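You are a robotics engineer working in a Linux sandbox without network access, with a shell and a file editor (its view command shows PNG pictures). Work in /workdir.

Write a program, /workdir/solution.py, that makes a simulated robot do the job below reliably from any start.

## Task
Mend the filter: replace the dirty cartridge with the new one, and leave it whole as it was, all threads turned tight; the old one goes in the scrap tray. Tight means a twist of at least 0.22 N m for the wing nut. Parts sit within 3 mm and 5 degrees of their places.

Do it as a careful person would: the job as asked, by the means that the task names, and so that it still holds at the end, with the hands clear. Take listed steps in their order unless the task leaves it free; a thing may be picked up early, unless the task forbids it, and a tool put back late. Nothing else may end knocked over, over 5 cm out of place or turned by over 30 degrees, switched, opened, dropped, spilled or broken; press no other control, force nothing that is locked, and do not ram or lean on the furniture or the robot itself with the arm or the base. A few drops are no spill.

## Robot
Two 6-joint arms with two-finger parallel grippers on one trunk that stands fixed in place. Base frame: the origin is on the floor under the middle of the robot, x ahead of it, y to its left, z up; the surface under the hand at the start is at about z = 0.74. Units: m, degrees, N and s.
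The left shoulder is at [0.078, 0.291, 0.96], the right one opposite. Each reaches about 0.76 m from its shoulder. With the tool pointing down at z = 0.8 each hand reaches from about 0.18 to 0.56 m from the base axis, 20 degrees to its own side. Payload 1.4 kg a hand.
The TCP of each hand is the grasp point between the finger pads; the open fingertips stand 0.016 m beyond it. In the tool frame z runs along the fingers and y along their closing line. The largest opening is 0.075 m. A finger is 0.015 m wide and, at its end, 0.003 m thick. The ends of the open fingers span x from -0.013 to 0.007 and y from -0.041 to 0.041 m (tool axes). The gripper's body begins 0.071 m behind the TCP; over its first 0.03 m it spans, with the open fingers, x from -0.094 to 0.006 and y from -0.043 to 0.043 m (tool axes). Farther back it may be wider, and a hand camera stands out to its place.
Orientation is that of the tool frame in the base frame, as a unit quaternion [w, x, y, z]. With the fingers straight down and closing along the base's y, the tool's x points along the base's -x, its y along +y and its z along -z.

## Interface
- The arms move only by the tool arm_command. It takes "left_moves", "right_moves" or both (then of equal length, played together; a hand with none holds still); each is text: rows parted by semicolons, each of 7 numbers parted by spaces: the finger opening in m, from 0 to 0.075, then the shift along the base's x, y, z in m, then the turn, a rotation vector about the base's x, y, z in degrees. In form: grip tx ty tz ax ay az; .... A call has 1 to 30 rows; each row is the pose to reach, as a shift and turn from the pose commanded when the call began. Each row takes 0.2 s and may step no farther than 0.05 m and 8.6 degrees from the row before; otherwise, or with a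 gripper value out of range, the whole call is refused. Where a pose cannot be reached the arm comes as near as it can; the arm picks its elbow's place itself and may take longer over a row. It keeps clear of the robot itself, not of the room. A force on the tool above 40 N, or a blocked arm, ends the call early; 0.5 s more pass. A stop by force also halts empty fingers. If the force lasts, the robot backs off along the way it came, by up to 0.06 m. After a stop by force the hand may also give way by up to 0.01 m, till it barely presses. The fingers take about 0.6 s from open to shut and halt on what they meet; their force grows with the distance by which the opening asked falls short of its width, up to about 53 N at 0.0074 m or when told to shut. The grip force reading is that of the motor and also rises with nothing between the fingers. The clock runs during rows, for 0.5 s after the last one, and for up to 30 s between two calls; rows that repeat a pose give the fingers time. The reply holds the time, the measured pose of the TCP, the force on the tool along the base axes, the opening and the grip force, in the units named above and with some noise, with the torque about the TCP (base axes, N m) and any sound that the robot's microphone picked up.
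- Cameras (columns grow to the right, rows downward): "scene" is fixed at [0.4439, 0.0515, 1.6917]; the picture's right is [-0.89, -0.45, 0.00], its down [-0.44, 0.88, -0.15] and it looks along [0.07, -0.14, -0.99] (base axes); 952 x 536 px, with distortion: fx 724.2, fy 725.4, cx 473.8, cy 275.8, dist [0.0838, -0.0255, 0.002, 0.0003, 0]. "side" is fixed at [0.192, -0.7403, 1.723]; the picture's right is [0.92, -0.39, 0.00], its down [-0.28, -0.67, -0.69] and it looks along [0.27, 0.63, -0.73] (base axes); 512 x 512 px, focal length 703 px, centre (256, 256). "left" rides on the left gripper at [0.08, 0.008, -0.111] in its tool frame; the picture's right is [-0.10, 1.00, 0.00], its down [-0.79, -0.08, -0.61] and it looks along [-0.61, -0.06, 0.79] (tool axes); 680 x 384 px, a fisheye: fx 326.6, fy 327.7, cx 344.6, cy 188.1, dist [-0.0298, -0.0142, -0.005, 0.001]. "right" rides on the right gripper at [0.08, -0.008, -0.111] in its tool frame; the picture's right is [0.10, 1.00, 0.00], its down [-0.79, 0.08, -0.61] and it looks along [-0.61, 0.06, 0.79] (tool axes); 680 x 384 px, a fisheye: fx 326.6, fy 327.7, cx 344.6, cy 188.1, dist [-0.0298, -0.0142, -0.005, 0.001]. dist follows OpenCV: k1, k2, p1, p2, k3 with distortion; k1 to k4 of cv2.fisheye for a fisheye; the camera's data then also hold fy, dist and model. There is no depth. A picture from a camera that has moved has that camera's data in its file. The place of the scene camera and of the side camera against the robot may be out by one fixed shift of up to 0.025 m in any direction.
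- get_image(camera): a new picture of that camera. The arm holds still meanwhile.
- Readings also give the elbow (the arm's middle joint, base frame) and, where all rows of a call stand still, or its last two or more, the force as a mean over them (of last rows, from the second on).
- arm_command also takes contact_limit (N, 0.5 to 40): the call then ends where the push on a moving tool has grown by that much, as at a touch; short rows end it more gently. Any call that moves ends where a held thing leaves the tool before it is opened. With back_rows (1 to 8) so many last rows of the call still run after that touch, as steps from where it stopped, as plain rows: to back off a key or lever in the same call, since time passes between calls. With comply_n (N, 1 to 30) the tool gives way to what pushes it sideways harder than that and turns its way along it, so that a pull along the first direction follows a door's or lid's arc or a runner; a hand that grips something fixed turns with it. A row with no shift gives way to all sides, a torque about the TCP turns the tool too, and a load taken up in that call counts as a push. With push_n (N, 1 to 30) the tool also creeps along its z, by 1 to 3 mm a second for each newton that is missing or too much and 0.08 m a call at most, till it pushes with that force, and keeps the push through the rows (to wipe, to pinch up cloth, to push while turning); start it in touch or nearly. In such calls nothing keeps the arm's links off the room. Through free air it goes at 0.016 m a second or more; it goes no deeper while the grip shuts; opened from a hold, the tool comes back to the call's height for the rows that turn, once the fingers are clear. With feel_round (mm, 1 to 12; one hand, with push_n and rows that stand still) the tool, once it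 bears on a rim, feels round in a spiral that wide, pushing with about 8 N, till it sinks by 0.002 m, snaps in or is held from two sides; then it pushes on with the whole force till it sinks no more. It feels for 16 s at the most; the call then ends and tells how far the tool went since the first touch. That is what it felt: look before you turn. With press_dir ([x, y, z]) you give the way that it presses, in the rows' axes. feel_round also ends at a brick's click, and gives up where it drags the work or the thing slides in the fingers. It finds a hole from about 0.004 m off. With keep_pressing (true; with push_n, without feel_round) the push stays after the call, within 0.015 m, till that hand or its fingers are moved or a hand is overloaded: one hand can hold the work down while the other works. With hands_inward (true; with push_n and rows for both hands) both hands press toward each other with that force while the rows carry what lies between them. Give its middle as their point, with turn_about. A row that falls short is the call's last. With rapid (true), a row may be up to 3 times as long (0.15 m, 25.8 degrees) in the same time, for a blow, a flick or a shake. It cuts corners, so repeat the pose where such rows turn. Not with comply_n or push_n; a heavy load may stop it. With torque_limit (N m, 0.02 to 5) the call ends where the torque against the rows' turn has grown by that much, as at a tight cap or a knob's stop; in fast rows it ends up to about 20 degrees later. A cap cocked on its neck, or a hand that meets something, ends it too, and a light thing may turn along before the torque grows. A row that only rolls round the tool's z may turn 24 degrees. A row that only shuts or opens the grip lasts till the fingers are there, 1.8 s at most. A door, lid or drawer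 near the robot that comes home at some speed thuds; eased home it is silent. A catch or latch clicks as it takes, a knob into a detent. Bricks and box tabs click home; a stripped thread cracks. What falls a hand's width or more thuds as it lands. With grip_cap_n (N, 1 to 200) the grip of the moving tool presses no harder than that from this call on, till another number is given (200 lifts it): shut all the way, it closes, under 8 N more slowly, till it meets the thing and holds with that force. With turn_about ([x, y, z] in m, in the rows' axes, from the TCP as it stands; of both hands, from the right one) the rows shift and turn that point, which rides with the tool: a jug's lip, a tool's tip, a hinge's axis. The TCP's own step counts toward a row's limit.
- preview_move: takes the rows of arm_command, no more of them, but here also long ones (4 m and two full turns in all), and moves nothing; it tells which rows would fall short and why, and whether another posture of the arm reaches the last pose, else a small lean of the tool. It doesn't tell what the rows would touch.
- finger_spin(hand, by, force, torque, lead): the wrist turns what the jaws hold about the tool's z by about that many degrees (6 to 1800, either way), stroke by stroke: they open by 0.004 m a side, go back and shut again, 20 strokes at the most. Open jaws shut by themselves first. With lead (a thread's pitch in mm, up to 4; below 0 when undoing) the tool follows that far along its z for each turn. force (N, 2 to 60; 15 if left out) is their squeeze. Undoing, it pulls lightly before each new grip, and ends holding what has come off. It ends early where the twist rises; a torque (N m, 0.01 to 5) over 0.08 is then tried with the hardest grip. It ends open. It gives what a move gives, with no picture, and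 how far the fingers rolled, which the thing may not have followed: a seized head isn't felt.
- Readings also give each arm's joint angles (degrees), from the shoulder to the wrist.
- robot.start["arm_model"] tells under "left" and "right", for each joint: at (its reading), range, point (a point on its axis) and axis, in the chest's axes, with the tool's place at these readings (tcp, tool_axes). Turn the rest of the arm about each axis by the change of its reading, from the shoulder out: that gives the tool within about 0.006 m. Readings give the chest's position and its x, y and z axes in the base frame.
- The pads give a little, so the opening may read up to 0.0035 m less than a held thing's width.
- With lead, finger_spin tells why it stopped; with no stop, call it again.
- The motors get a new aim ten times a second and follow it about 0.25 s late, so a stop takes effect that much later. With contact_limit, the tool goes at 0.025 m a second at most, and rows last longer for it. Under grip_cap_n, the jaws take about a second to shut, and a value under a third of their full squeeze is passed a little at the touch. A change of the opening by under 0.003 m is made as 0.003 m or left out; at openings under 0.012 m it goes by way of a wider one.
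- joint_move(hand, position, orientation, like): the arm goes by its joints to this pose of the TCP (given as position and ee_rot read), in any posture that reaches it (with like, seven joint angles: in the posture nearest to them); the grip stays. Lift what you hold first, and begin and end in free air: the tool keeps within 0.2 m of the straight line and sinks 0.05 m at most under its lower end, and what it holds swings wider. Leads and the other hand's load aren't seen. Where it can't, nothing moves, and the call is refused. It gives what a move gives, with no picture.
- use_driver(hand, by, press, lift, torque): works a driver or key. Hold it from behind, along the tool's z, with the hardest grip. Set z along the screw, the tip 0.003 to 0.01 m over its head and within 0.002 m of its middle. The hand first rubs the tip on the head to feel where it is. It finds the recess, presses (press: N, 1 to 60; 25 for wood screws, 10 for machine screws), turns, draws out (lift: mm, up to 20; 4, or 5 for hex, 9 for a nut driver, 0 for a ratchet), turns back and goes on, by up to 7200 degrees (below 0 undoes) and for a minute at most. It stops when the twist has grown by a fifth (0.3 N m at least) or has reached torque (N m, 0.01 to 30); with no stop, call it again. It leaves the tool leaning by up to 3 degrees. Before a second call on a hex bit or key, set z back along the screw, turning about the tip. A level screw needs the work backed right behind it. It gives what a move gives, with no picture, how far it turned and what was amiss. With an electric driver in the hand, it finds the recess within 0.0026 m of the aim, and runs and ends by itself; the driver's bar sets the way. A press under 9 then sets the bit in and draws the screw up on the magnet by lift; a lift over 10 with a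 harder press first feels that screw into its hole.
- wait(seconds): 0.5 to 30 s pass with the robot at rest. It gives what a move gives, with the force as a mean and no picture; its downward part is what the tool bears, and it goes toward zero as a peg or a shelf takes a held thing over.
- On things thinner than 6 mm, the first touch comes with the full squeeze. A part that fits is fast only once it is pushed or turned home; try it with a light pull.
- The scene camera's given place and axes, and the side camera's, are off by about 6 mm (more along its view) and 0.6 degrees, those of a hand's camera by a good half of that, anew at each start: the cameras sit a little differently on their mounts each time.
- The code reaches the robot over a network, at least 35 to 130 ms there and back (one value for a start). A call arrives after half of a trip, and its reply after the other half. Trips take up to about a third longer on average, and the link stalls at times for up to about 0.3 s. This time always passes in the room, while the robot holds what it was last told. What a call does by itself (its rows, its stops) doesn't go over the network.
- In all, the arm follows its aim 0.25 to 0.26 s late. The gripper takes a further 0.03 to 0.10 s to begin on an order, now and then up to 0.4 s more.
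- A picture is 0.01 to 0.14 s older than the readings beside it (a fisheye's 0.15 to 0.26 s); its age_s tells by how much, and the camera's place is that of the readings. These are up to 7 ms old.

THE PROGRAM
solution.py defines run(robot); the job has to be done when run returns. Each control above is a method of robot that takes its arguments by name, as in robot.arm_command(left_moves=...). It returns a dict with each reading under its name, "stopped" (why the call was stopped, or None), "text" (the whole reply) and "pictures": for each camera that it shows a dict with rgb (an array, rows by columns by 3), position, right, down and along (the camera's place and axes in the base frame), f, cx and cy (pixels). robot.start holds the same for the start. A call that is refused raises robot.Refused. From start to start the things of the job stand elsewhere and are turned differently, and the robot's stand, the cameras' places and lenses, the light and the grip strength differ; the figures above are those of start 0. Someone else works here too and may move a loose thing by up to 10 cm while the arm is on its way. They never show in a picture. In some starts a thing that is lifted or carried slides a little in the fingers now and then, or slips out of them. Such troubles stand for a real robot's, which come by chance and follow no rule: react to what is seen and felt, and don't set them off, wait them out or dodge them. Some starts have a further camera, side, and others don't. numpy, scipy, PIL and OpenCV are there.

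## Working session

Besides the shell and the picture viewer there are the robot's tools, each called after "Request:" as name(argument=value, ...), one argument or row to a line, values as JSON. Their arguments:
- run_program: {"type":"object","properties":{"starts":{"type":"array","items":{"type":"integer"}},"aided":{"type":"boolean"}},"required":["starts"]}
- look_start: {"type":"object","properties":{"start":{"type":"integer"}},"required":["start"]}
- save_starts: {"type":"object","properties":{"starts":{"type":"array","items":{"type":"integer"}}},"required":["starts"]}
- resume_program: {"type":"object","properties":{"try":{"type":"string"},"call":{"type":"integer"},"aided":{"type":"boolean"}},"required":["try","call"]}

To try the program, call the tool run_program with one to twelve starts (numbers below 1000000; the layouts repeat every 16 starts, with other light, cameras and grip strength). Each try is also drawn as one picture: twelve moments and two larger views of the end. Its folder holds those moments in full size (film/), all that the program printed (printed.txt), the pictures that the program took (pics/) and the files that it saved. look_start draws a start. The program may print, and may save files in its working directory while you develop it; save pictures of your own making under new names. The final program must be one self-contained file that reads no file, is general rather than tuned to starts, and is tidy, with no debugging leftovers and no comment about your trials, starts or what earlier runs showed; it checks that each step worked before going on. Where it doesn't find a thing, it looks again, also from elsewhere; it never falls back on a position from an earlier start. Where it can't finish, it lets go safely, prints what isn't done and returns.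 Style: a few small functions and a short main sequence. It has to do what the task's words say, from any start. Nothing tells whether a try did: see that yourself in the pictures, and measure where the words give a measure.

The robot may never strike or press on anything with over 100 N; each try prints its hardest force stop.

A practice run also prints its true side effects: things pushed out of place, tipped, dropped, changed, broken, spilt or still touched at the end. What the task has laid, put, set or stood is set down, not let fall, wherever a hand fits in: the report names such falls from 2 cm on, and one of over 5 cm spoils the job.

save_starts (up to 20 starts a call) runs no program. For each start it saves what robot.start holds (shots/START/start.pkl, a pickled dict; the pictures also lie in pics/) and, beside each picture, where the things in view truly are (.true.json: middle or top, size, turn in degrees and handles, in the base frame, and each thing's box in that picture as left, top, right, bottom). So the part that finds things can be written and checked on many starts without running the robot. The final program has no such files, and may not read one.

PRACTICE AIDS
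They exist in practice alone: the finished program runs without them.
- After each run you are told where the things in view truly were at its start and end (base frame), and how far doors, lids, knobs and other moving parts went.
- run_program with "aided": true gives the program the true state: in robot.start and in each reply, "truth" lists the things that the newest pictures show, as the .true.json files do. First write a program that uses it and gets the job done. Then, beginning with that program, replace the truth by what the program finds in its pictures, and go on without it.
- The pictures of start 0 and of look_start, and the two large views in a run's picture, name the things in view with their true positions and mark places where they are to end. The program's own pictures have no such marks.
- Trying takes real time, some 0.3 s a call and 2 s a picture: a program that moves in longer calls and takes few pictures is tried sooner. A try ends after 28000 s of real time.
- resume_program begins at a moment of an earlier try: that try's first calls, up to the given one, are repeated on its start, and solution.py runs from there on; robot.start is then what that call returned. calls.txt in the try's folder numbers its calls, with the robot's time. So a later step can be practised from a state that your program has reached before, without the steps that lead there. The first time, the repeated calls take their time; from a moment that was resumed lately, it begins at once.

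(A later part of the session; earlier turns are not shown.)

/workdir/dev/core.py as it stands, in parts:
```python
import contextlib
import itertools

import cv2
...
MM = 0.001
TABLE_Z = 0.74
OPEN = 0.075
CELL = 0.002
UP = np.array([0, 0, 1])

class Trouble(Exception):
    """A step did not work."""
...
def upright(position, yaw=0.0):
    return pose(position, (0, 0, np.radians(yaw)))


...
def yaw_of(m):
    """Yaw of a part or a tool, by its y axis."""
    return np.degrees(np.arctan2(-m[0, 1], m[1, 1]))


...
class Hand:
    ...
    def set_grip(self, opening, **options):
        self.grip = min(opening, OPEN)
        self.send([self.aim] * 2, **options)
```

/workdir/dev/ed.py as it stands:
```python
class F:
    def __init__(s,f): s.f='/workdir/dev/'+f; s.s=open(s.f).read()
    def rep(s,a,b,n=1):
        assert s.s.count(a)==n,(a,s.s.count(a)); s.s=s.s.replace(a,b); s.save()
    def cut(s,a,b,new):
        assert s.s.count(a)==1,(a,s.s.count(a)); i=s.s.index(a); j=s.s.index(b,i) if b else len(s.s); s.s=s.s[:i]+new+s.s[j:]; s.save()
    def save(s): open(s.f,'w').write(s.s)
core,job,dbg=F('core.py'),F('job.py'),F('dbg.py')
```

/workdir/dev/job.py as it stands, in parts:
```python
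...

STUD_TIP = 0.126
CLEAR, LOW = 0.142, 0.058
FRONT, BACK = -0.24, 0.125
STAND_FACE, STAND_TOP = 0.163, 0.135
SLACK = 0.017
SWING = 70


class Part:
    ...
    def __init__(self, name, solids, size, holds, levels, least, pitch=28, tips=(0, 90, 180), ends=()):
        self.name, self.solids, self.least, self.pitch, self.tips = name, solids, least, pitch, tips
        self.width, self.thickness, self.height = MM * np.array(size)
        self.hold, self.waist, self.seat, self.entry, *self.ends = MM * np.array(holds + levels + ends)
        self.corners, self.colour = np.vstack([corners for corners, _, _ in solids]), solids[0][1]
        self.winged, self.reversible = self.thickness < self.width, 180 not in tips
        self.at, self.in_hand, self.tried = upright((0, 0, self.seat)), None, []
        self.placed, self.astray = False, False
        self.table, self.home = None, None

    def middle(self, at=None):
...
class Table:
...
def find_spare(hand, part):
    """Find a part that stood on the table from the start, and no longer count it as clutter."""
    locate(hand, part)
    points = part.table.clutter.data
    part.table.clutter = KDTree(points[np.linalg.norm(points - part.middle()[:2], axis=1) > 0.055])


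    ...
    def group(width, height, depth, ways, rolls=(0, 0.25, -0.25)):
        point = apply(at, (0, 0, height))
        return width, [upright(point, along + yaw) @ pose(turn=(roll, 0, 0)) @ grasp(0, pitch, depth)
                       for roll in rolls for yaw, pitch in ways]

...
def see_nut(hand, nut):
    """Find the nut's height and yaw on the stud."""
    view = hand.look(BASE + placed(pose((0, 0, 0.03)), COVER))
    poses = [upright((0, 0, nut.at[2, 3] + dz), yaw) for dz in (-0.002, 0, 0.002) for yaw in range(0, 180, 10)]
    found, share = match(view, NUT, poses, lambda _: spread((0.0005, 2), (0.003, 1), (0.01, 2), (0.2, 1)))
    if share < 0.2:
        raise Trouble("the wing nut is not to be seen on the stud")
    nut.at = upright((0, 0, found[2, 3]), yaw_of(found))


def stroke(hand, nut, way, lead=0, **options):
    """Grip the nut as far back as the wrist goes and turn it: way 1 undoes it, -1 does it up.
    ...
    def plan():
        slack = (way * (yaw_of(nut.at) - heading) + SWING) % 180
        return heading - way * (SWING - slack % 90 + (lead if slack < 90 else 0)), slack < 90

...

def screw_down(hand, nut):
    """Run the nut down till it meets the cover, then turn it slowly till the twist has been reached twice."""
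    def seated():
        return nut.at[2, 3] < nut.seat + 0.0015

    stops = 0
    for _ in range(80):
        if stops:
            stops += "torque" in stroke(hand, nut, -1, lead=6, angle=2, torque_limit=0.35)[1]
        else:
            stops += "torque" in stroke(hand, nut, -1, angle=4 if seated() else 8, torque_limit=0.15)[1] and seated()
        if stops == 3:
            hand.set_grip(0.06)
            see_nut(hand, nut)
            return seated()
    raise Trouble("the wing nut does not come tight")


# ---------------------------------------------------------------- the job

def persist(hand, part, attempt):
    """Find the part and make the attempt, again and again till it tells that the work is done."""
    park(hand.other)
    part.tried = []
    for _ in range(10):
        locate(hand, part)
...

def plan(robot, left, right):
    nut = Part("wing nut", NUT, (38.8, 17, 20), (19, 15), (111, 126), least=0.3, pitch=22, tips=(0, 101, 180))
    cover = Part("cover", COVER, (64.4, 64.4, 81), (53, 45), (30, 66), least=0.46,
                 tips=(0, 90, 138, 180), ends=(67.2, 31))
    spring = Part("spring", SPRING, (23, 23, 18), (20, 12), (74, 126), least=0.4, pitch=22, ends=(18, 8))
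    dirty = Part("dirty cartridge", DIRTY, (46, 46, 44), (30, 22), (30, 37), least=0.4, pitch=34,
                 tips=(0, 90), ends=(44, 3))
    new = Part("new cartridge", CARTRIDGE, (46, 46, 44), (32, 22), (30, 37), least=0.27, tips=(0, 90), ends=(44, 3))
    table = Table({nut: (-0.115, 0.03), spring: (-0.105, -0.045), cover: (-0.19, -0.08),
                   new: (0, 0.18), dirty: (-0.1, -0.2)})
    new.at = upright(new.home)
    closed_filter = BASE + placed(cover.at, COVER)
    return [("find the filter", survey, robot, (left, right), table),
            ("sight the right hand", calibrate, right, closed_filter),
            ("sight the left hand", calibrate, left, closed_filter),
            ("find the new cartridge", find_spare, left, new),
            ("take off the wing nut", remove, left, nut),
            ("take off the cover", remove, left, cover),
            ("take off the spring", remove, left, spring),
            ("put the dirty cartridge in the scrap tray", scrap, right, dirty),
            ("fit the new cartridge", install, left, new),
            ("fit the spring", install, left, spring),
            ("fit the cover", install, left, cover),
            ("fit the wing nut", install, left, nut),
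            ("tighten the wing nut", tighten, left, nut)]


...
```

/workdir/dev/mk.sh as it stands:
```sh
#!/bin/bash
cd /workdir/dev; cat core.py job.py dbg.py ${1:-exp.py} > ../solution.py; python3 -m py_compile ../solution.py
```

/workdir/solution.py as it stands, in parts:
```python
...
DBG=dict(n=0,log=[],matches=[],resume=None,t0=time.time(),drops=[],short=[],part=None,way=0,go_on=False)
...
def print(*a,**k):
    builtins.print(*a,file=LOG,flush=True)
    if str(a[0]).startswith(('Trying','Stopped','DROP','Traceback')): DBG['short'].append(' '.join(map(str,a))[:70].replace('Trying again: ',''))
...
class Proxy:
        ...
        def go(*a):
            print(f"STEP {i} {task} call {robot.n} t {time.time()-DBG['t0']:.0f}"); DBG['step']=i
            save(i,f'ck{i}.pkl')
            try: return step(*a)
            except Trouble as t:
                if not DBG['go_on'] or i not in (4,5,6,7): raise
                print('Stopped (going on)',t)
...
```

View /workdir/runs/023_start79/film.png

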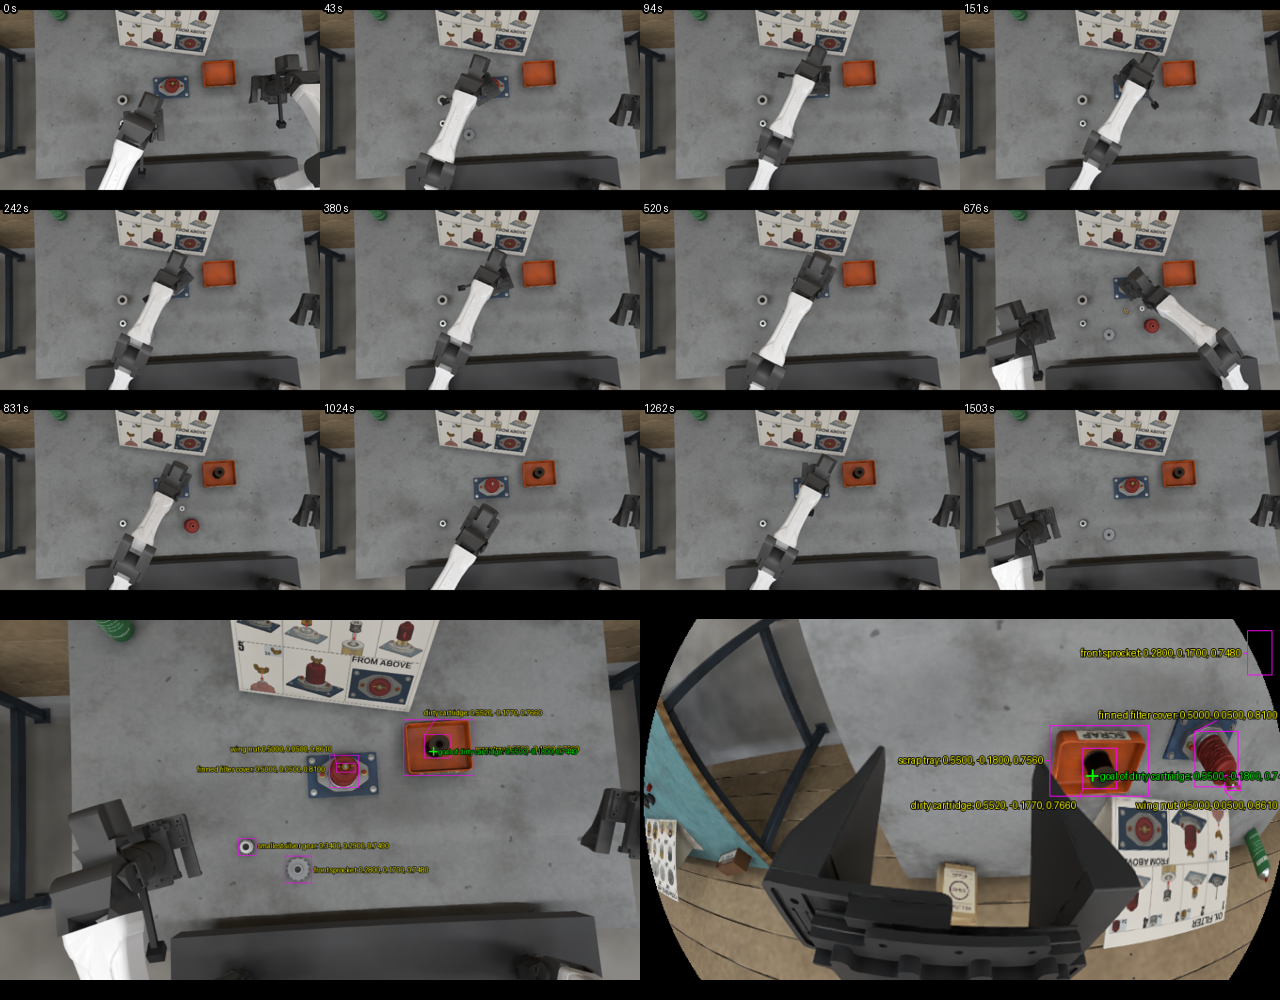

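```bash
cd /workdir/dev; cat > exp_strip.py <<'EOF'
DBG['resume']='/workdir/runs/023_start83/ck12.pkl'
_sd=screw_down
def screw_down(hand,nut):
    r=_sd(hand,nut)
    for lim in (0.4,0.4,0.45,0.45,0.5,0.5,0.6,0.6,0.7,0.8,0.9,1.0,1.2):
        print('LIMIT',lim)
        stroke(hand,nut,-1,lead=6,angle=2,torque_limit=lim)
        print('   sound', [l for l in hand.reply['text'].split('\n') if 'sound' in l or 'crack' in l or 'hear' in l])
    hand.set_grip(0.06); see_nut(hand,nut)
    return True
EOF
./mk.sh exp_strip.py; grep "^STEP 12" ../runs/023_start83/log.txt; sed -n '843,848p' ../runs/023_start83/calls.txt | cut -c1-100; grep -h "wing nut middle" /dev/null; for d in ../runs/02[0-3]_start*; do grep " nut wing" $d/log.txt | tail -1 | sed -E 's/.*yaw (-?[0-9]+) .*true \[([^]]*)\].*/\1 \2/' | awk '{printf "%s/%s ", $1, $5}'; done
```

```text
STEP 12 tighten the wing nut call 845 t 666
843 1033.1 s arm_command
844 1035.9 s arm_command
845 1035.9 s get_image
846 1037.2 s arm_command
847 1037.3 s get_image
848 1038.7 s arm_command
177/-92.0, 178/-92.0, -0/-90.0, 180/-90.0, -3/-93.0, 130/-141.0, -0/-90.0, -2/-92.0, -1/-91.0, -4/-93.0, 131/-140.0, 130/-141.0, -2/-92.0, 177/-93.0, -2/-92.0, -3/-93.0, 180/-89.0, 0/-89.0, -1/-92.0, 176/-93.0, 42/133.0, 129/-143.0, 130/-141.0, -178/-89.0, 129/-143.0, 130/-142.0, 130/-142.0, 179/-91.0, -1/-91.0, 129/-142.0, 131/-141.0, 107/69.0, 131/-140.0, 178/-92.0, 179/-90.0, 179/-91.0, -1/-90.0, 1/-90.0, -2/-92.0, -2/-92.0, -4/-94.0, 4/-86.0, 174/-94.0, 174/-95.0, -1/-91.0, 178/-92.0, 
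```

Request:
resume_program(
  try="023_start83",
  call=845,
  aided=true,
)

```text
start 83: the program ran to its end; ended at 1554 s after 276 calls; force stops 0; side effects: none; picture: runs/024_start83/film.png
truly, at the start (base frame, m): new cartridge middle [0.408, 0.222, 0.762], turned -56.0 degrees; finned filter cover middle [0.5, 0.1, 0.81], turned -90.0 degrees; wing nut middle [0.5, 0.1, 0.861], turned -90.0 degrees; scrap top [0.55, -0.13, 0.744], turned -90.0 degrees; front sprocket middle [0.28, 0.22, 0.748], turned -78.0 degrees; smallest silver gear middle [0.34, 0.34, 0.749], turned -94.0 degrees; scrap tray middle [0.55, -0.13, 0.756], turned -90.0 degrees
truly, at the end (base frame, m): new cartridge middle [0.5, 0.1, 0.792], turned -68.0 degrees; finned filter cover middle [0.5, 0.1, 0.81], turned -91.0 degrees; wing nut middle [0.5, 0.1, 0.861], turned -65.0 degrees; dirty cartridge middle [0.553, -0.126, 0.766], turned -111.0 degrees; scrap top [0.55, -0.13, 0.744], turned -90.0 degrees; smallest silver gear middle [0.34, 0.34, 0.749], turned -94.0 degrees; front sprocket middle [0.28, 0.22, 0.748], turned -78.0 degrees; scrap tray middle [0.55, -0.13, 0.756], turned -90.0 degrees
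0 notes; last: [] END 1121 t 611
```

```bash
cd /workdir; cat runs/024_start83/log.txt | cut -c1-220 | tail -75
```

```text
  [963] nut wing nut [  0.    0.  112.5] yaw -3 tilt 0.0 share [0.46] marks 0.41 true [0.0, 0.0, 123.0, 88.0, 0] err [ 0.   0.  -0.5] 
  [976] nut wing nut [  0.   0. 112.] yaw 14 tilt 0.0 share [0.47] marks 0.41 true [0.0, 0.0, 122.0, -76.0, 0] err [ 0.  0. -0.] 
  [988] nut wing nut [  0.    0.  111.3] yaw -4 tilt 0.0 share [0.43] marks 0.43 true [0.0, 0.0, 122.0, 87.0, 0] err [ 0.   0.  -0.7] 
  [1004] nut wing nut [  0.    0.  110.7] yaw 19 tilt 0.0 share [0.43] marks 0.43 true [0.0, 0.0, 121.0, -70.0, 0] err [ 0.   0.  -0.3] 
     # 1007 arm_command ['stopped in row 3 (left hand): the torque grew by the amount asked; the commanded pose is now the measured one']
     stroke -1 lead 0 True stopped in row 3 (left hand): the torque grew by the amount  open 38.7 F[-1.6  1.8  0.3] Tz -0.15
  [1010] nut wing nut [  0.    0.  110.8] yaw 16 tilt 0.0 share [0.42] marks 0.44 true [0.0, 0.0, 121.0, -74.0, 0] err [ 0.   0.  -0.2] 
     # 1014 arm_command ['stopped in row 8 (left hand): the torque grew by the amount asked; the commanded pose is now the measured one']
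     stroke -1 lead 6 True stopped in row 8 (left hand): the torque grew by the amount  open 38.5 F[-0.8 -0.3 -0.4] Tz -0.01
  [1017] nut wing nut [  0.    0.  110.8] yaw 5 tilt 0.0 share [0.44] marks 0.44 true [0.0, 0.0, 121.0, -84.0, 0] err [ 0.   0.  -0.2] 
     # 1022 arm_command ['stopped in row 3 (left hand): the torque grew by the amount asked; the commanded pose is now the measured one']
     stroke -1 lead 6 True stopped in row 3 (left hand): the torque grew by the amount  open 38.5 F[-0.3  0.8  0.2] Tz -0.08
  [1024] nut wing nut [  0.    0.  110.9] yaw 5 tilt 0.0 share [0.44] marks 0.44 true [0.0, 0.0, 121.0, -85.0, 0] err [ 0.   0.  -0.1] 
LIMIT 0.4
  [1027] nut wing nut [  0.    0.  110.8] yaw 5 tilt 0.0 share [0.45] marks 0.45 true [0.0, 0.0, 121.0, -85.0, 0] err [ 0.   0.  -0.2] 
     # 1030 arm_command ['stopped in row 3 (left hand): the torque grew by the amount asked; the commanded pose is now the measured one']
     stroke -1 lead 6 True stopped in row 3 (left hand): the torque grew by the amount  open 38.5 F[ 0.3 -0.2  0.1] Tz 0.01
   sound []
LIMIT 0.4
  [1033] nut wing nut [  0.    0.  110.9] yaw 4 tilt 0.0 share [0.43] marks 0.43 true [0.0, 0.0, 121.0, -86.0, 0] err [ 0.   0.  -0.1] 
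     # 1036 arm_command ['stopped in row 3 (left hand): the torque grew by the amount asked; the commanded pose is now the measured one']
     stroke -1 lead 6 True stopped in row 3 (left hand): the torque grew by the amount  open 38.2 F[-0.2  0.   0.5] Tz -0.03
   sound []
LIMIT 0.45
  [1039] nut wing nut [  0.    0.  110.9] yaw -178 tilt 0.0 share [0.42] marks 0.44 true [0.0, 0.0, 121.0, -88.0, 0] err [ 0.   0.  -0.1] 
     # 1044 arm_command ['stopped in row 3 (left hand): the torque grew by the amount asked; the commanded pose is now the measured one']
     stroke -1 lead 6 True stopped in row 3 (left hand): the torque grew by the amount  open 38.2 F[ 0.4 -0.3  0.5] Tz -0.02
   sound []
LIMIT 0.45
  [1046] nut wing nut [  0.    0.  110.9] yaw -179 tilt 0.0 share [0.45] marks 0.43 true [0.0, 0.0, 121.0, -88.0, 0] err [ 0.   0.  -0.1] 
     # 1049 arm_command ['stopped in row 3 (left hand): the torque grew by the amount asked; the commanded pose is now the measured one']
     stroke -1 lead 6 True stopped in row 3 (left hand): the torque grew by the amount  open 38.2 F[-2.   1.3 -0.8] Tz -0.07
   sound []
LIMIT 0.5
  [1051] nut wing nut [  0.    0.  110.9] yaw 1 tilt 0.0 share [0.42] marks 0.43 true [0.0, 0.0, 121.0, -89.0, 0] err [ 0.   0.  -0.1] 
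     # 1054 arm_command ['stopped in row 3 (left hand): the torque grew by the amount asked; the commanded pose is now the measured one']
     stroke -1 lead 6 True stopped in row 3 (left hand): the torque grew by the amount  open 38.2 F[-1.7  1.2 -0.1] Tz -0.03
   sound []
LIMIT 0.5
  [1057] nut wing nut [  0.    0.  110.8] yaw 0 tilt 0.0 share [0.45] marks 0.42 true [0.0, 0.0, 121.0, -90.0, 0] err [ 0.   0.  -0.2] 
     # 1061 arm_command ['stopped in row 3 (left hand): the torque grew by the amount asked; the commanded pose is now the measured one']
     stroke -1 lead 6 True stopped in row 3 (left hand): the torque grew by the amount  open 38.5 F[-0.2  0.1 -0.1] Tz -0.01
   sound []
LIMIT 0.6
  [1064] nut wing nut [  0.   0. 111.] yaw -0 tilt 0.0 share [0.44] marks 0.43 true [0.0, 0.0, 121.0, -90.0, 0] err [ 0.  0. -0.] 
     stroke -1 lead 6 True  open 36.9 F[ 3.2 -1.9  0. ] Tz 0.04
   sound []
LIMIT 0.6
  [1070] nut wing nut [  0.    0.  110.6] yaw -1 tilt 0.0 share [0.44] marks 0.40 true [0.0, 0.0, 121.0, -92.0, 0] err [ 0.   0.  -0.4] 
     stroke -1 lead 6 True  open 37.2 F[-0.6 -0.2 -2.7] Tz 0.13
   sound []
LIMIT 0.7
  [1077] nut wing nut [  0.    0.  110.6] yaw -3 tilt 0.0 share [0.42] marks 0.40 true [0.0, 0.0, 121.0, -93.0, 0] err [ 0.   0.  -0.4] 
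     stroke -1 lead 6 True  open 4.9 F[ 5.6  3.1 -3.3] Tz -0.19
   sound []
LIMIT 0.8
  [1084] nut wing nut [  0.    0.  110.6] yaw 61 tilt 0.0 share [0.32] marks 0.39 true [0.0, 0.0, 121.0, -28.0, 0] err [ 0.   0.  -0.4] 
     stroke -1 lead 6 False  open 14.3 F[-4.1  0.7 -1.1] Tz 0.00
   sound []
LIMIT 0.9
  [1092] nut wing nut [  0.    0.  110.6] yaw 24 tilt 0.0 share [0.43] marks 0.38 true [0.0, 0.0, 121.0, -65.0, 0] err [ 0.   0.  -0.4] 
     stroke -1 lead 6 True  open 38.5 F[ 2.2 -2.2  1.2] Tz 0.51
   sound []
LIMIT 1.0
  [1099] nut wing nut [  0.    0.  110.6] yaw 179 tilt 0.0 share [0.42] marks 0.43 true [0.0, 0.0, 121.0, -91.0, 0] err [ 0.   0.  -0.4] 
     # 1105 arm_command ['stopped in row 17 (left hand): the held thing left the tool; the commanded pose is now the measured one']
     stroke -1 lead 6 True stopped in row 17 (left hand): the held thing left the tool; open 3.1 F[-2.7  1.5 -1.9] Tz -0.03
   sound []
LIMIT 1.2
  [1108] nut wing nut [  0.    0.  110.6] yaw 63 tilt 0.0 share [0.36] marks 0.43 true [0.0, 0.0, 121.0, -26.0, 0] err [ 0.   0.  -0.4] 
     stroke -1 lead 6 False  open 14.3 F[-2.5  0.8  0.8] Tz -0.04
   sound []
  [1116] nut wing nut [  0.    0.  110.3] yaw 25 tilt 0.0 share [0.33] marks 0.29 true [0.0, 0.0, 121.0, -65.0, 0] err [ 0.   0.  -0.7] 
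trail [[-7.4, -3.4, -0.1, 1.2, 1.8], [-2.1, -1.0, 0.2, 1.1, 1.2], [-4.5, -2.7, -0.1, 1.9, 4.1]]
END 1121 t 611
```

```bash
cd /workdir/runs; python3 - <<'EOF'
import glob,pickle,numpy as np,re
first=[];last=[]
for d in sorted(glob.glob('02[0-3]_start*')):
    L=[l for l in open(d+'/log.txt') if ' nut wing' in l]
    if not L: continue
    def p(l):
        y=float(re.search(r'yaw (-?\d+)',l).group(1)); t=float(re.search(r'true \[([^]]*)\]',l).group(1).split(',')[3])
        return (y+90)%180-90,t,(y-t-90+90)%180-90
    first.append(p(L[0])); 
    if 'STEP 12' in open(d+'/log.txt').read(): last.append(p(L[-1]))
first=np.array(first); last=np.array(last)
print(first[:,1]); print(first[:,2]); print(last[:,1]); print(last[:,2])
EOF
for d in 023_start*; do echo "== $d"; awk '/^STEP 12/,/^END/' $d/log.txt | grep -E "stroke|nut wing" | tail -8 | sed -E 's/.*stroke -1 (lead [0-9] [A-Za-z]+) (stopped in row ([0-9]+))?.*open ([0-9.]+).*Tz (.*)/[\1 r\3 o\4]/; s/.*nut wing.*true \[[^,]*,[^,]*,[^,]*, ([^,]*),.*/\1/' | tr '\n' ' '; echo; done; for d in 023_start*; do echo -n "$d: "; awk '/^STEP 4/,/^STEP 5/' $d/log.txt | grep " hold wing" | head -4 | sed -E 's/.*hold wing nut \[ *([-0-9. ]+)\].*true \[([^]]*)\].*F\[([^]]*)\].*/\1 | \2 | \3/' | awk -F'|' '{split($1,a," "); split($2,b,","); split($3,c," "); printf "est %s true %s yaw %s F %s ;  ", a[3], b[3]-10, b[4], c[3]}'; echo; done
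```

```text
[-90. -90. -90. -90. -90. -90. -90. -90. -90. -90. -90. -90. -90. -90.
 -90. -90. -90. -90. -90. -90. -90. -90. -90. -90. -90. -90. -90. -90.
 -90. -90. -90. -90. -90. -90. -90. -90. -90. -90. -90. -90. -90. -90.
 -90. -90. -90. -90.]
[  0.   0.  -1.  -1.  -1.  -1.   0.  -1.  -1.   0.  -1.  -1.  -1.   0.
  -1.  -1.   0.  -1.  -1.  -1. -17.  -1.  -1.  -2.   0.   0.   0.  -1.
  -1.   0.  -1.   0.  -1.  -1.   0.  -1.  -1.  -2.  -1.   0.   0.   0.
  -1.  -1.  -1.  -1.]
[-92. -92. -90. -90. -93. -90. -92. -91. -93. -92. -93. -92. -93. -89.
 -89. -92. -93. 133. -89. -91. -91. -92. -90. -91. -90. -90. -92. -92.
 -94. -86. -94. -95. -91. -92.]
[-1.  0.  0.  0.  0.  0.  0.  0. -1.  0.  0.  0.  0. -1. -1.  1. -1. -1.
  1.  0.  0.  0. -1.  0. -1.  1.  0.  0.  0.  0. -2. -1.  0.  0.]
== 023_start74
85.0 -76.0 [lead 0 True r3 o38.9] -79.0 [lead 6 True r9 o38.5] -89.0 [lead 6 True r3 o38.5] -90.0 
== 023_start77
84.0 -77.0 [lead 0 True r3 o38.6] -80.0 [lead 6 True r7 o38.4] -89.0 [lead 6 True r3 o38.4] -91.0 
== 023_start78
83.0 -77.0 [lead 0 True r3 o38.5] -80.0 [lead 6 True r7 o38.7] -89.0 [lead 6 True r3 o38.2] -90.0 
== 023_start79
84.0 -75.0 [lead 0 True r3 o38.7] -79.0 [lead 6 True r8 o38.4] -89.0 [lead 6 True r3 o38.2] -90.0 
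== 023_start80
83.0 -78.0 [lead 0 True r3 o38.8] -80.0 [lead 6 True r6 o38.4] -86.0 [lead 6 True r5 o38.4] -92.0 
== 023_start81
88.0 -74.0 [lead 0 True r3 o38.8] -80.0 [lead 6 True r8 o38.4] -90.0 [lead 6 True r3 o38.4] -92.0 
== 023_start82
102.0 -73.0 [lead 0 True r3 o38.7] -78.0 [lead 6 True r8 o38.5] -89.0 [lead 6 True r5 o38.3] -94.0 
== 023_start83
89.0 -70.0 [lead 0 True r3 o38.7] -75.0 [lead 6 True r8 o38.5] -85.0 [lead 6 True r3 o38.2] -86.0 
== 023_start84
84.0 -77.0 [lead 0 True r3 o38.9] -80.0 [lead 6 True r10 o38.4] -94.0 [lead 6 True r3 o38.4] -94.0 
== 023_start85
81.0 -75.0 [lead 0 True r3 o38.8] -80.0 [lead 6 True r11 o38.4] -95.0 [lead 6 True r3 o38.2] -95.0 
== 023_start86
102.0 -73.0 [lead 0 True r3 o38.7] -77.0 [lead 6 True r10 o38.2] -90.0 [lead 6 True r3 o38.2] -91.0 
== 023_start87
82.0 -75.0 [lead 0 True r3 o38.5] -78.0 [lead 6 True r10 o38.5] -90.0 [lead 6 True r3 o38.3] -92.0 
023_start74: est 125.3 true 127 yaw  -50.0 F 2. ;  est 126.4 true 132 yaw  -50.0 F -3.4 ;  est 139. true 142 yaw  -50.0 F -1.2 ;  est 47.8 true 49 yaw  -123.0 F 1.2 ;  
023_start77: est 116.5 true 118 yaw  128.0 F -2.4 ;  est 126.2 true 128 yaw  -51.0 F -2. ;  est 125.9 true 128 yaw  -51.0 F -0.4 ;  est 153.7 true 156 yaw  -51.0 F -1. ;  
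023_start78: est 117.4 true 118 yaw  128.0 F -2.9 ;  est 126.7 true 128 yaw  -52.0 F -0.8 ;  est 128.8 true 130 yaw  -52.0 F -0.1 ;  est 144.7 true 146 yaw  -52.0 F -1. ;  
023_start79: est 116.9 true 118 yaw  128.0 F -4.2 ;  est 127.9 true 129 yaw  -52.0 F -1.4 ;  est 128.2 true 129 yaw  -51.0 F 1.8 ;  est 144. true 145 yaw  -51.0 F -0.6 ;  
023_start80: est 117.1 true 118 yaw  127.0 F -3.5 ;  est 127.1 true 130 yaw  -52.0 F -2.3 ;  est 124.4 true 127 yaw  -52.0 F 1.9 ;  est 153.1 true 155 yaw  -52.0 F -3.2 ;  
023_start81: est 116.9 true 118 yaw  129.0 F -3.3 ;  est 125.3 true 127 yaw  -51.0 F -1.2 ;  est 124.7 true 126 yaw  -51.0 F 1.4 ;  est 147.5 true 149 yaw  -51.0 F 3.4 ;  
023_start82: est 116.8 true 118 yaw  130.0 F -1.2 ;  est 122. true 124 yaw  -50.0 F -1.3 ;  est 129.5 true 131 yaw  -50.0 F -1.8 ;  est 143.9 true 146 yaw  -50.0 F -0.9 ;  
023_start83: est 116.5 true 118 yaw  133.0 F -2.4 ;  est 125.4 true 127 yaw  -46.0 F 0.6 ;  est 126.4 true 128 yaw  -46.0 F -0.3 ;  est 140.9 true 142 yaw  -46.0 F -1.3 ;  
023_start84: est 116.9 true 118 yaw  127.0 F -3. ;  est 122.4 true 124 yaw  -53.0 F -0.9 ;  est 127.7 true 130 yaw  -53.0 F -1.7 ;  est 141.8 true 145 yaw  -53.0 F -1.9 ;  
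023_start85: est 116.5 true 118 yaw  127.0 F -0.2 ;  est 126.5 true 128 yaw  -53.0 F -0.7 ;  est 129. true 131 yaw  -52.0 F 0.9 ;  est 139.2 true 141 yaw  -52.0 F -0.2 ;  
023_start86: est 116.9 true 118 yaw  130.0 F -3.5 ;  est 127.7 true 129 yaw  -50.0 F -1.4 ;  est 123.7 true 125 yaw  -50.0 F -1.7 ;  est 150.1 true 152 yaw  -50.0 F 0.9 ;  
023_start87: est 116.9 true 118 yaw  129.0 F -2.5 ;  est 127.7 true 129 yaw  -51.0 F -0.2 ;  est 125.9 true 127 yaw  -50.0 F 0.4 ;  est 145.6 true 147 yaw  -50.0 F -1.6 ;  
```

```bash
cd /workdir/dev; cat > /tmp/e9.py <<'EOF'
exec(open('/workdir/dev/ed.py').read())
job.rep('''        self.table, self.home = None, None
''','''        self.table, self.home, self.first_yaw = None, None, None
''')
job.rep('''    nut.at = upright((0, 0, found[2, 3]), yaw_of(found))
''','''    nut.at = upright((0, 0, found[2, 3]), yaw_of(found))
    if nut.first_yaw is None:
        nut.first_yaw = yaw_of(found)
''')
job.cut('def screw_down(hand, nut):','# ---------------------------------------------------------------- the job','''def screw_down(hand, nut):
    """Run the nut down till it meets the cover, then turn it slowly till the twist has been reached twice.

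    Friction in the wrist adds to the twist that is felt, so the limit rises while the wings are short of where they
    stood at first.
    """
    def seated():
        return nut.at[2, 3] < nut.seat + 0.0015

    stops = 0
    for _ in range(80):
        if stops:
            limit = float(np.clip(0.25 + 0.05 * stops, 0.35, 0.5))
            stops += "torque" in stroke(hand, nut, -1, lead=6, angle=2, torque_limit=limit)[1]
        else:
            stops += "torque" in stroke(hand, nut, -1, angle=4 if seated() else 8, torque_limit=0.15)[1] and seated()
        if stops >= 3:
            hand.set_grip(0.06)
            see_nut(hand, nut)
            if stops == 8 or (nut.first_yaw + 1 - yaw_of(nut.at)) % 180 < 30:
                return seated()
    raise Trouble("the wing nut does not come tight")


''')
EOF
python3 /tmp/e9.py; awk 'length>120{print FILENAME": "FNR": "length}' core.py job.py
cat > exp_t.py <<'EOF'
DBG['resume']='/workdir/runs/023_start83/ck12.pkl'
_sd=screw_down
def screw_down(hand,nut):
    nut.first_yaw=-0.7
    return _sd(hand,nut)
EOF
./mk.sh exp_t.py
```

```text
(no output)
```

Request:
resume_program(
  try="023_start83",
  call=845,
  aided=true,
)

```text
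start 83: the program ran to its end; ended at 1442 s after 203 calls; force stops 0; side effects: none; picture: runs/025_start83/film.png
truly, at the start (base frame, m): new cartridge middle [0.408, 0.222, 0.762], turned -56.0 degrees; finned filter cover middle [0.5, 0.1, 0.81], turned -90.0 degrees; wing nut middle [0.5, 0.1, 0.861], turned -90.0 degrees; scrap top [0.55, -0.13, 0.744], turned -90.0 degrees; front sprocket middle [0.28, 0.22, 0.748], turned -78.0 degrees; smallest silver gear middle [0.34, 0.34, 0.749], turned -94.0 degrees; scrap tray middle [0.55, -0.13, 0.756], turned -90.0 degrees
truly, at the end (base frame, m): finned filter cover middle [0.5, 0.1, 0.81], turned -91.0 degrees; wing nut middle [0.5, 0.1, 0.861], turned -90.0 degrees; dirty cartridge middle [0.553, -0.126, 0.766], turned -111.0 degrees; scrap top [0.55, -0.13, 0.744], turned -90.0 degrees; smallest silver gear middle [0.34, 0.34, 0.749], turned -94.0 degrees; front sprocket middle [0.28, 0.22, 0.748], turned -78.0 degrees; scrap tray middle [0.55, -0.13, 0.756], turned -90.0 degrees
0 notes; last: [] END 1048 t 220
```

```bash
cd /workdir; grep -E "stroke|nut wing" runs/025_start83/log.txt | tail -22 | cut -c1-170; grep -B6 -A6 "^Trying" runs/023_start79/log.txt | cut -c1-200
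```

```text
  [922] nut wing nut [  0.    0.  114.5] yaw -3 tilt 0.0 share [0.53] marks 0.42 true [0.0, 0.0, 125.0, -93.0, 0] err [ 0.   0.  -0.5] 
  [935] nut wing nut [  0.    0.  113.7] yaw 176 tilt 0.0 share [0.47] marks 0.41 true [0.0, 0.0, 124.0, 87.0, 0] err [ 0.   0.  -0.3] 
  [947] nut wing nut [  0.    0.  113.1] yaw -4 tilt 0.0 share [0.46] marks 0.42 true [0.0, 0.0, 123.0, -93.0, 0] err [0.  0.  0.1] 
  [961] nut wing nut [  0.    0.  112.4] yaw -3 tilt 0.0 share [0.47] marks 0.41 true [0.0, 0.0, 123.0, 88.0, 0] err [ 0.   0.  -0.6] 
  [974] nut wing nut [  0.    0.  111.9] yaw 3 tilt 0.0 share [0.46] marks 0.41 true [0.0, 0.0, 122.0, -86.0, 0] err [ 0.   0.  -0.1] 
  [986] nut wing nut [  0.    0.  111.3] yaw -2 tilt 0.0 share [0.45] marks 0.42 true [0.0, 0.0, 122.0, 89.0, 0] err [ 0.   0.  -0.7] 
  [999] nut wing nut [  0.    0.  110.7] yaw 19 tilt 0.0 share [0.46] marks 0.42 true [0.0, 0.0, 121.0, -71.0, 0] err [ 0.   0.  -0.3] 
     stroke -1 lead 0 True stopped in row 3 (left hand): the torque grew by the amount  open 38.7 F[-4.5  3.2  0.1] Tz -0.20
  [1005] nut wing nut [  0.    0.  110.7] yaw 14 tilt 0.0 share [0.44] marks 0.42 true [0.0, 0.0, 121.0, -75.0, 0] err [ 0.   0.  -0.3] 
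     stroke -1 lead 6 True stopped in row 7 (left hand): the torque grew by the amount  open 38.5 F[-0.6  0.2 -0.2] Tz -0.05
  [1011] nut wing nut [  0.    0.  110.9] yaw 5 tilt 0.0 share [0.46] marks 0.44 true [0.0, 0.0, 121.0, -85.0, 0] err [ 0.   0.  -0.1] 
     stroke -1 lead 6 True stopped in row 3 (left hand): the torque grew by the amount  open 38.5 F[ 0.5  1.1 -0.5] Tz -0.05
  [1017] nut wing nut [  0.    0.  110.9] yaw 4 tilt 0.0 share [0.47] marks 0.44 true [0.0, 0.0, 121.0, -85.0, 0] err [ 0.   0.  -0.1] 
  [1020] nut wing nut [  0.    0.  110.9] yaw 5 tilt 0.0 share [0.45] marks 0.44 true [0.0, 0.0, 121.0, -85.0, 0] err [ 0.   0.  -0.1] 
     stroke -1 lead 6 True stopped in row 3 (left hand): the torque grew by the amount  open 38.2 F[ 1.7 -0.1  0.2] Tz -0.06
  [1025] nut wing nut [  0.    0.  110.8] yaw 4 tilt 0.0 share [0.43] marks 0.43 true [0.0, 0.0, 121.0, -86.0, 0] err [ 0.   0.  -0.2] 
  [1028] nut wing nut [  0.    0.  110.9] yaw -177 tilt 0.0 share [0.44] marks 0.44 true [0.0, 0.0, 121.0, -86.0, 0] err [ 0.   0.  -0.1] 
     stroke -1 lead 6 True stopped in row 3 (left hand): the torque grew by the amount  open 38.5 F[-1.7  1.6 -0.2] Tz -0.02
  [1034] nut wing nut [  0.    0.  110.9] yaw 2 tilt 0.0 share [0.44] marks 0.42 true [0.0, 0.0, 121.0, -88.0, 0] err [ 0.   0.  -0.1] 
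  [1037] nut wing nut [  0.    0.  110.8] yaw 2 tilt 0.0 share [0.46] marks 0.43 true [0.0, 0.0, 121.0, -88.0, 0] err [ 0.   0.  -0.2] 
     stroke -1 lead 6 True stopped in row 5 (left hand): the torque grew by the amount  open 38.5 F[-1.2  0.5  0. ] Tz 0.00
  [1043] nut wing nut [  0.    0.  110.9] yaw -0 tilt 0.0 share [0.43] marks 0.42 true [0.0, 0.0, 121.0, -90.0, 0] err [ 0.   0.  -0.1] 
  [677] spot spring [ 0.5  0.4 74.4] yaw -25 tilt 0.8 share [0.45, 0.45] marks 0.46 true [0.0, -0.0, 83.0, -137.0, 0] err [0.5 0.5 0.4] 
STEP 10 fit the cover call 677 t 567
  [680] spot cover [-189.7  -80.7    0.2] yaw -57 tilt 0.5 share [0.59] marks 0.61 true [-189.0, -81.0, 40.0, -113.0, 0] err [-0.9  0.5  0.7] 
     # 681 preview_move ['every row is in reach']
  [681] chose [(0, 0)] at [-192.4  -77.1   54.4] y-h 0 pitch 29 roll 0 w 64 room 40
  [685] spot cover [-229.6  -36.9   -0.2] yaw -8 tilt 0.1 share [0.37, 0.23, 0.15, 0.06] marks 0.54 true [-229.0, -38.0, 40.0, -114.0, 0] err [-0.6  1.2  0.3] UNSURE
Trying again: the cover is no longer where it was.
  [689] spot cover [-229.3  -37.    -0.1] yaw 4 tilt 0.0 share [0.46, 0.46, 0.44, 0.34] marks 0.59 true [-229.0, -38.0, 40.0, -114.0, 0] err [-0.3  1.   0.4] UNSURE
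  [692] spot cover [-229.3  -37.2   -0.4] yaw 0 tilt 0.1 share [0.62, 0.61, 0.51, 0.37] marks 0.57 true [-229.0, -38.0, 40.0, -114.0, 0] err [-0.4  0.8  0.1] 
     # 693 preview_move ['every row is in reach']
  [693] chose [(0, 6)] at [-229.8  -33.1   53.9] y-h -30 pitch 28 roll 0 w 64 room 56
  [697] spot cover [-229.1  -37.6   -0.3] yaw -1 tilt 0.1 share [0.62] marks 0.36 true [-229.0, -38.0, 40.0, -114.0, 0] err [-0.2  0.5  0.2] 
  [721] hold cover [-232.6  -31.2   10.6] yaw -83 tilt 0.9 share [0.6, 0.59] marks 0.25 true [-230.0, -33.0, 51.0, -114.0, 1] err [-2.1  1.3  0.1] moved [ 0.3  0.2 -1.4 -0.4 -0.1 -0.1] open 64.5 F[-2.
```

```bash
cd /workdir/dev; cat > /tmp/e10.py <<'EOF'
exec(open('/workdir/dev/ed.py').read())
core.rep('''import contextlib
import itertools
''','''"""Replace the filter's cartridge.

An overview finds the filter. Each hand then learns its own errors by fitting the filter's outline in its camera, and
works in the filter's frame: the origin lies on the table under the stud, and x points away from the robot. Every part
is looked for before it is gripped, looked at in the fingers, and looked for again once it has been let go.
"""
import contextlib
import itertools
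''')
core.rep('''TABLE_Z = 0.74
OPEN = 0.075
CELL = 0.002
''','''TABLE_Z = 0.74
OPEN = 0.075                           # widest opening of the fingers
CELL = 0.002                           # grain of a plan view
''')
job.rep('''STUD_TIP = 0.126
CLEAR, LOW = 0.142, 0.058
FRONT, BACK = -0.24, 0.125
STAND_FACE, STAND_TOP = 0.163, 0.135
SLACK = 0.017
SWING = 70
''','''STUD_TIP = 0.126
CLEAR, LOW = 0.142, 0.058              # heights for carrying: over the stud, and over the bare table
FRONT, BACK = -0.24, 0.125             # the room to work in, between the robot and the leaflet behind the filter
STAND_FACE, STAND_TOP = 0.163, 0.135   # the robot's stand: its x in the base frame, and its height over the table
SLACK = 0.017                          # how much wider than a part the fingers open
SWING = 70                             # degrees that the wrist turns to either side at the wing nut
''')
job.rep('''    """Find a part that stood on the table from the start, and no longer count it as clutter."""''','''    """Find a part that already stands on the table, and no longer count it as clutter."""''')
job.rep('''def plan(robot, left, right):
''','''def plan(robot, left, right):
    """The job's steps: a name, a function and its arguments."""
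''')
EOF
python3 /tmp/e10.py; awk 'length>120{print FILENAME": "FNR": "length}' core.py job.py; cat core.py job.py > ../solution.py; cd ..; python3 -m py_compile solution.py; grep -nE "truth|open\(|pickle|DBG|imwrite|print" solution.py; wc -l solution.py; python3 - <<'EOF'
import ast,collections
t=ast.parse(open('/workdir/solution.py').read())
names=collections.Counter(n.id for n in ast.walk(t) if isinstance(n,ast.Name) and isinstance(n.ctx,ast.Load))+collections.Counter(n.attr for n in ast.walk(t) if isinstance(n,ast.Attribute) and isinstance(n.ctx,ast.Load))
for n in ast.walk(t):
    if isinstance(n,(ast.FunctionDef,ast.ClassDef)) and not names[n.name]: print('unused',n.name)
    if isinstance(n,ast.Name) and isinstance(n.ctx,ast.Store) and not names[n.id] and n.id!='_': print('unused var',n.id,n.lineno)
    if isinstance(n,ast.Attribute) and isinstance(n.ctx,ast.Store) and not names[n.attr]: print('unused attr',n.attr,n.lineno)
print(sorted(((n.end_lineno-n.lineno+1,n.name) for n in ast.walk(t) if isinstance(n,ast.FunctionDef)),reverse=True)[:8])
EOF
cp dev/core.py dev/core_v8.py; cp dev/job.py dev/job_v8.py; ls runs/023_start79/*cover*.jpg | head -20
```

```text
1173:            print(f"Trying again: {trouble}.")
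1196:        print(f"Trying the other hand: {trouble}.")
1262:            print(f"Stopped: {trouble}. Not done: {'; '.join(task for task, *_ in steps[i:])}.")
1267 solution.py
unused run
unused __init__
unused __init__
unused __init__
unused __init__
[(30, 'stroke'), (29, 'fit'), (26, 'plan'), (25, 'put_on_stud'), (24, 'guesses'), (24, '__init__'), (22, 'screw_down'), (21, 'lying_grips')]
runs/023_start79/d0271_spot_cover.jpg
runs/023_start79/d0275_spot_cover.jpg
runs/023_start79/d0315_hold_cover.jpg
runs/023_start79/d0322_hold_cover.jpg
runs/023_start79/d0340_hold_cover.jpg
runs/023_start79/d0352_spot_cover.jpg
runs/023_start79/d0680_spot_cover.jpg
runs/023_start79/d0685_spot_cover.jpg
runs/023_start79/d0689_spot_cover.jpg
runs/023_start79/d0692_spot_cover.jpg
runs/023_start79/d0697_spot_cover.jpg
runs/023_start79/d0721_hold_cover.jpg
runs/023_start79/d0729_hold_cover.jpg
runs/023_start79/d0749_hold_cover.jpg
runs/023_start79/d0774_hold_cover.jpg
runs/023_start79/d0786_spot_cover.jpg
```

View /workdir/runs/023_start79/d0786_spot_cover.jpg

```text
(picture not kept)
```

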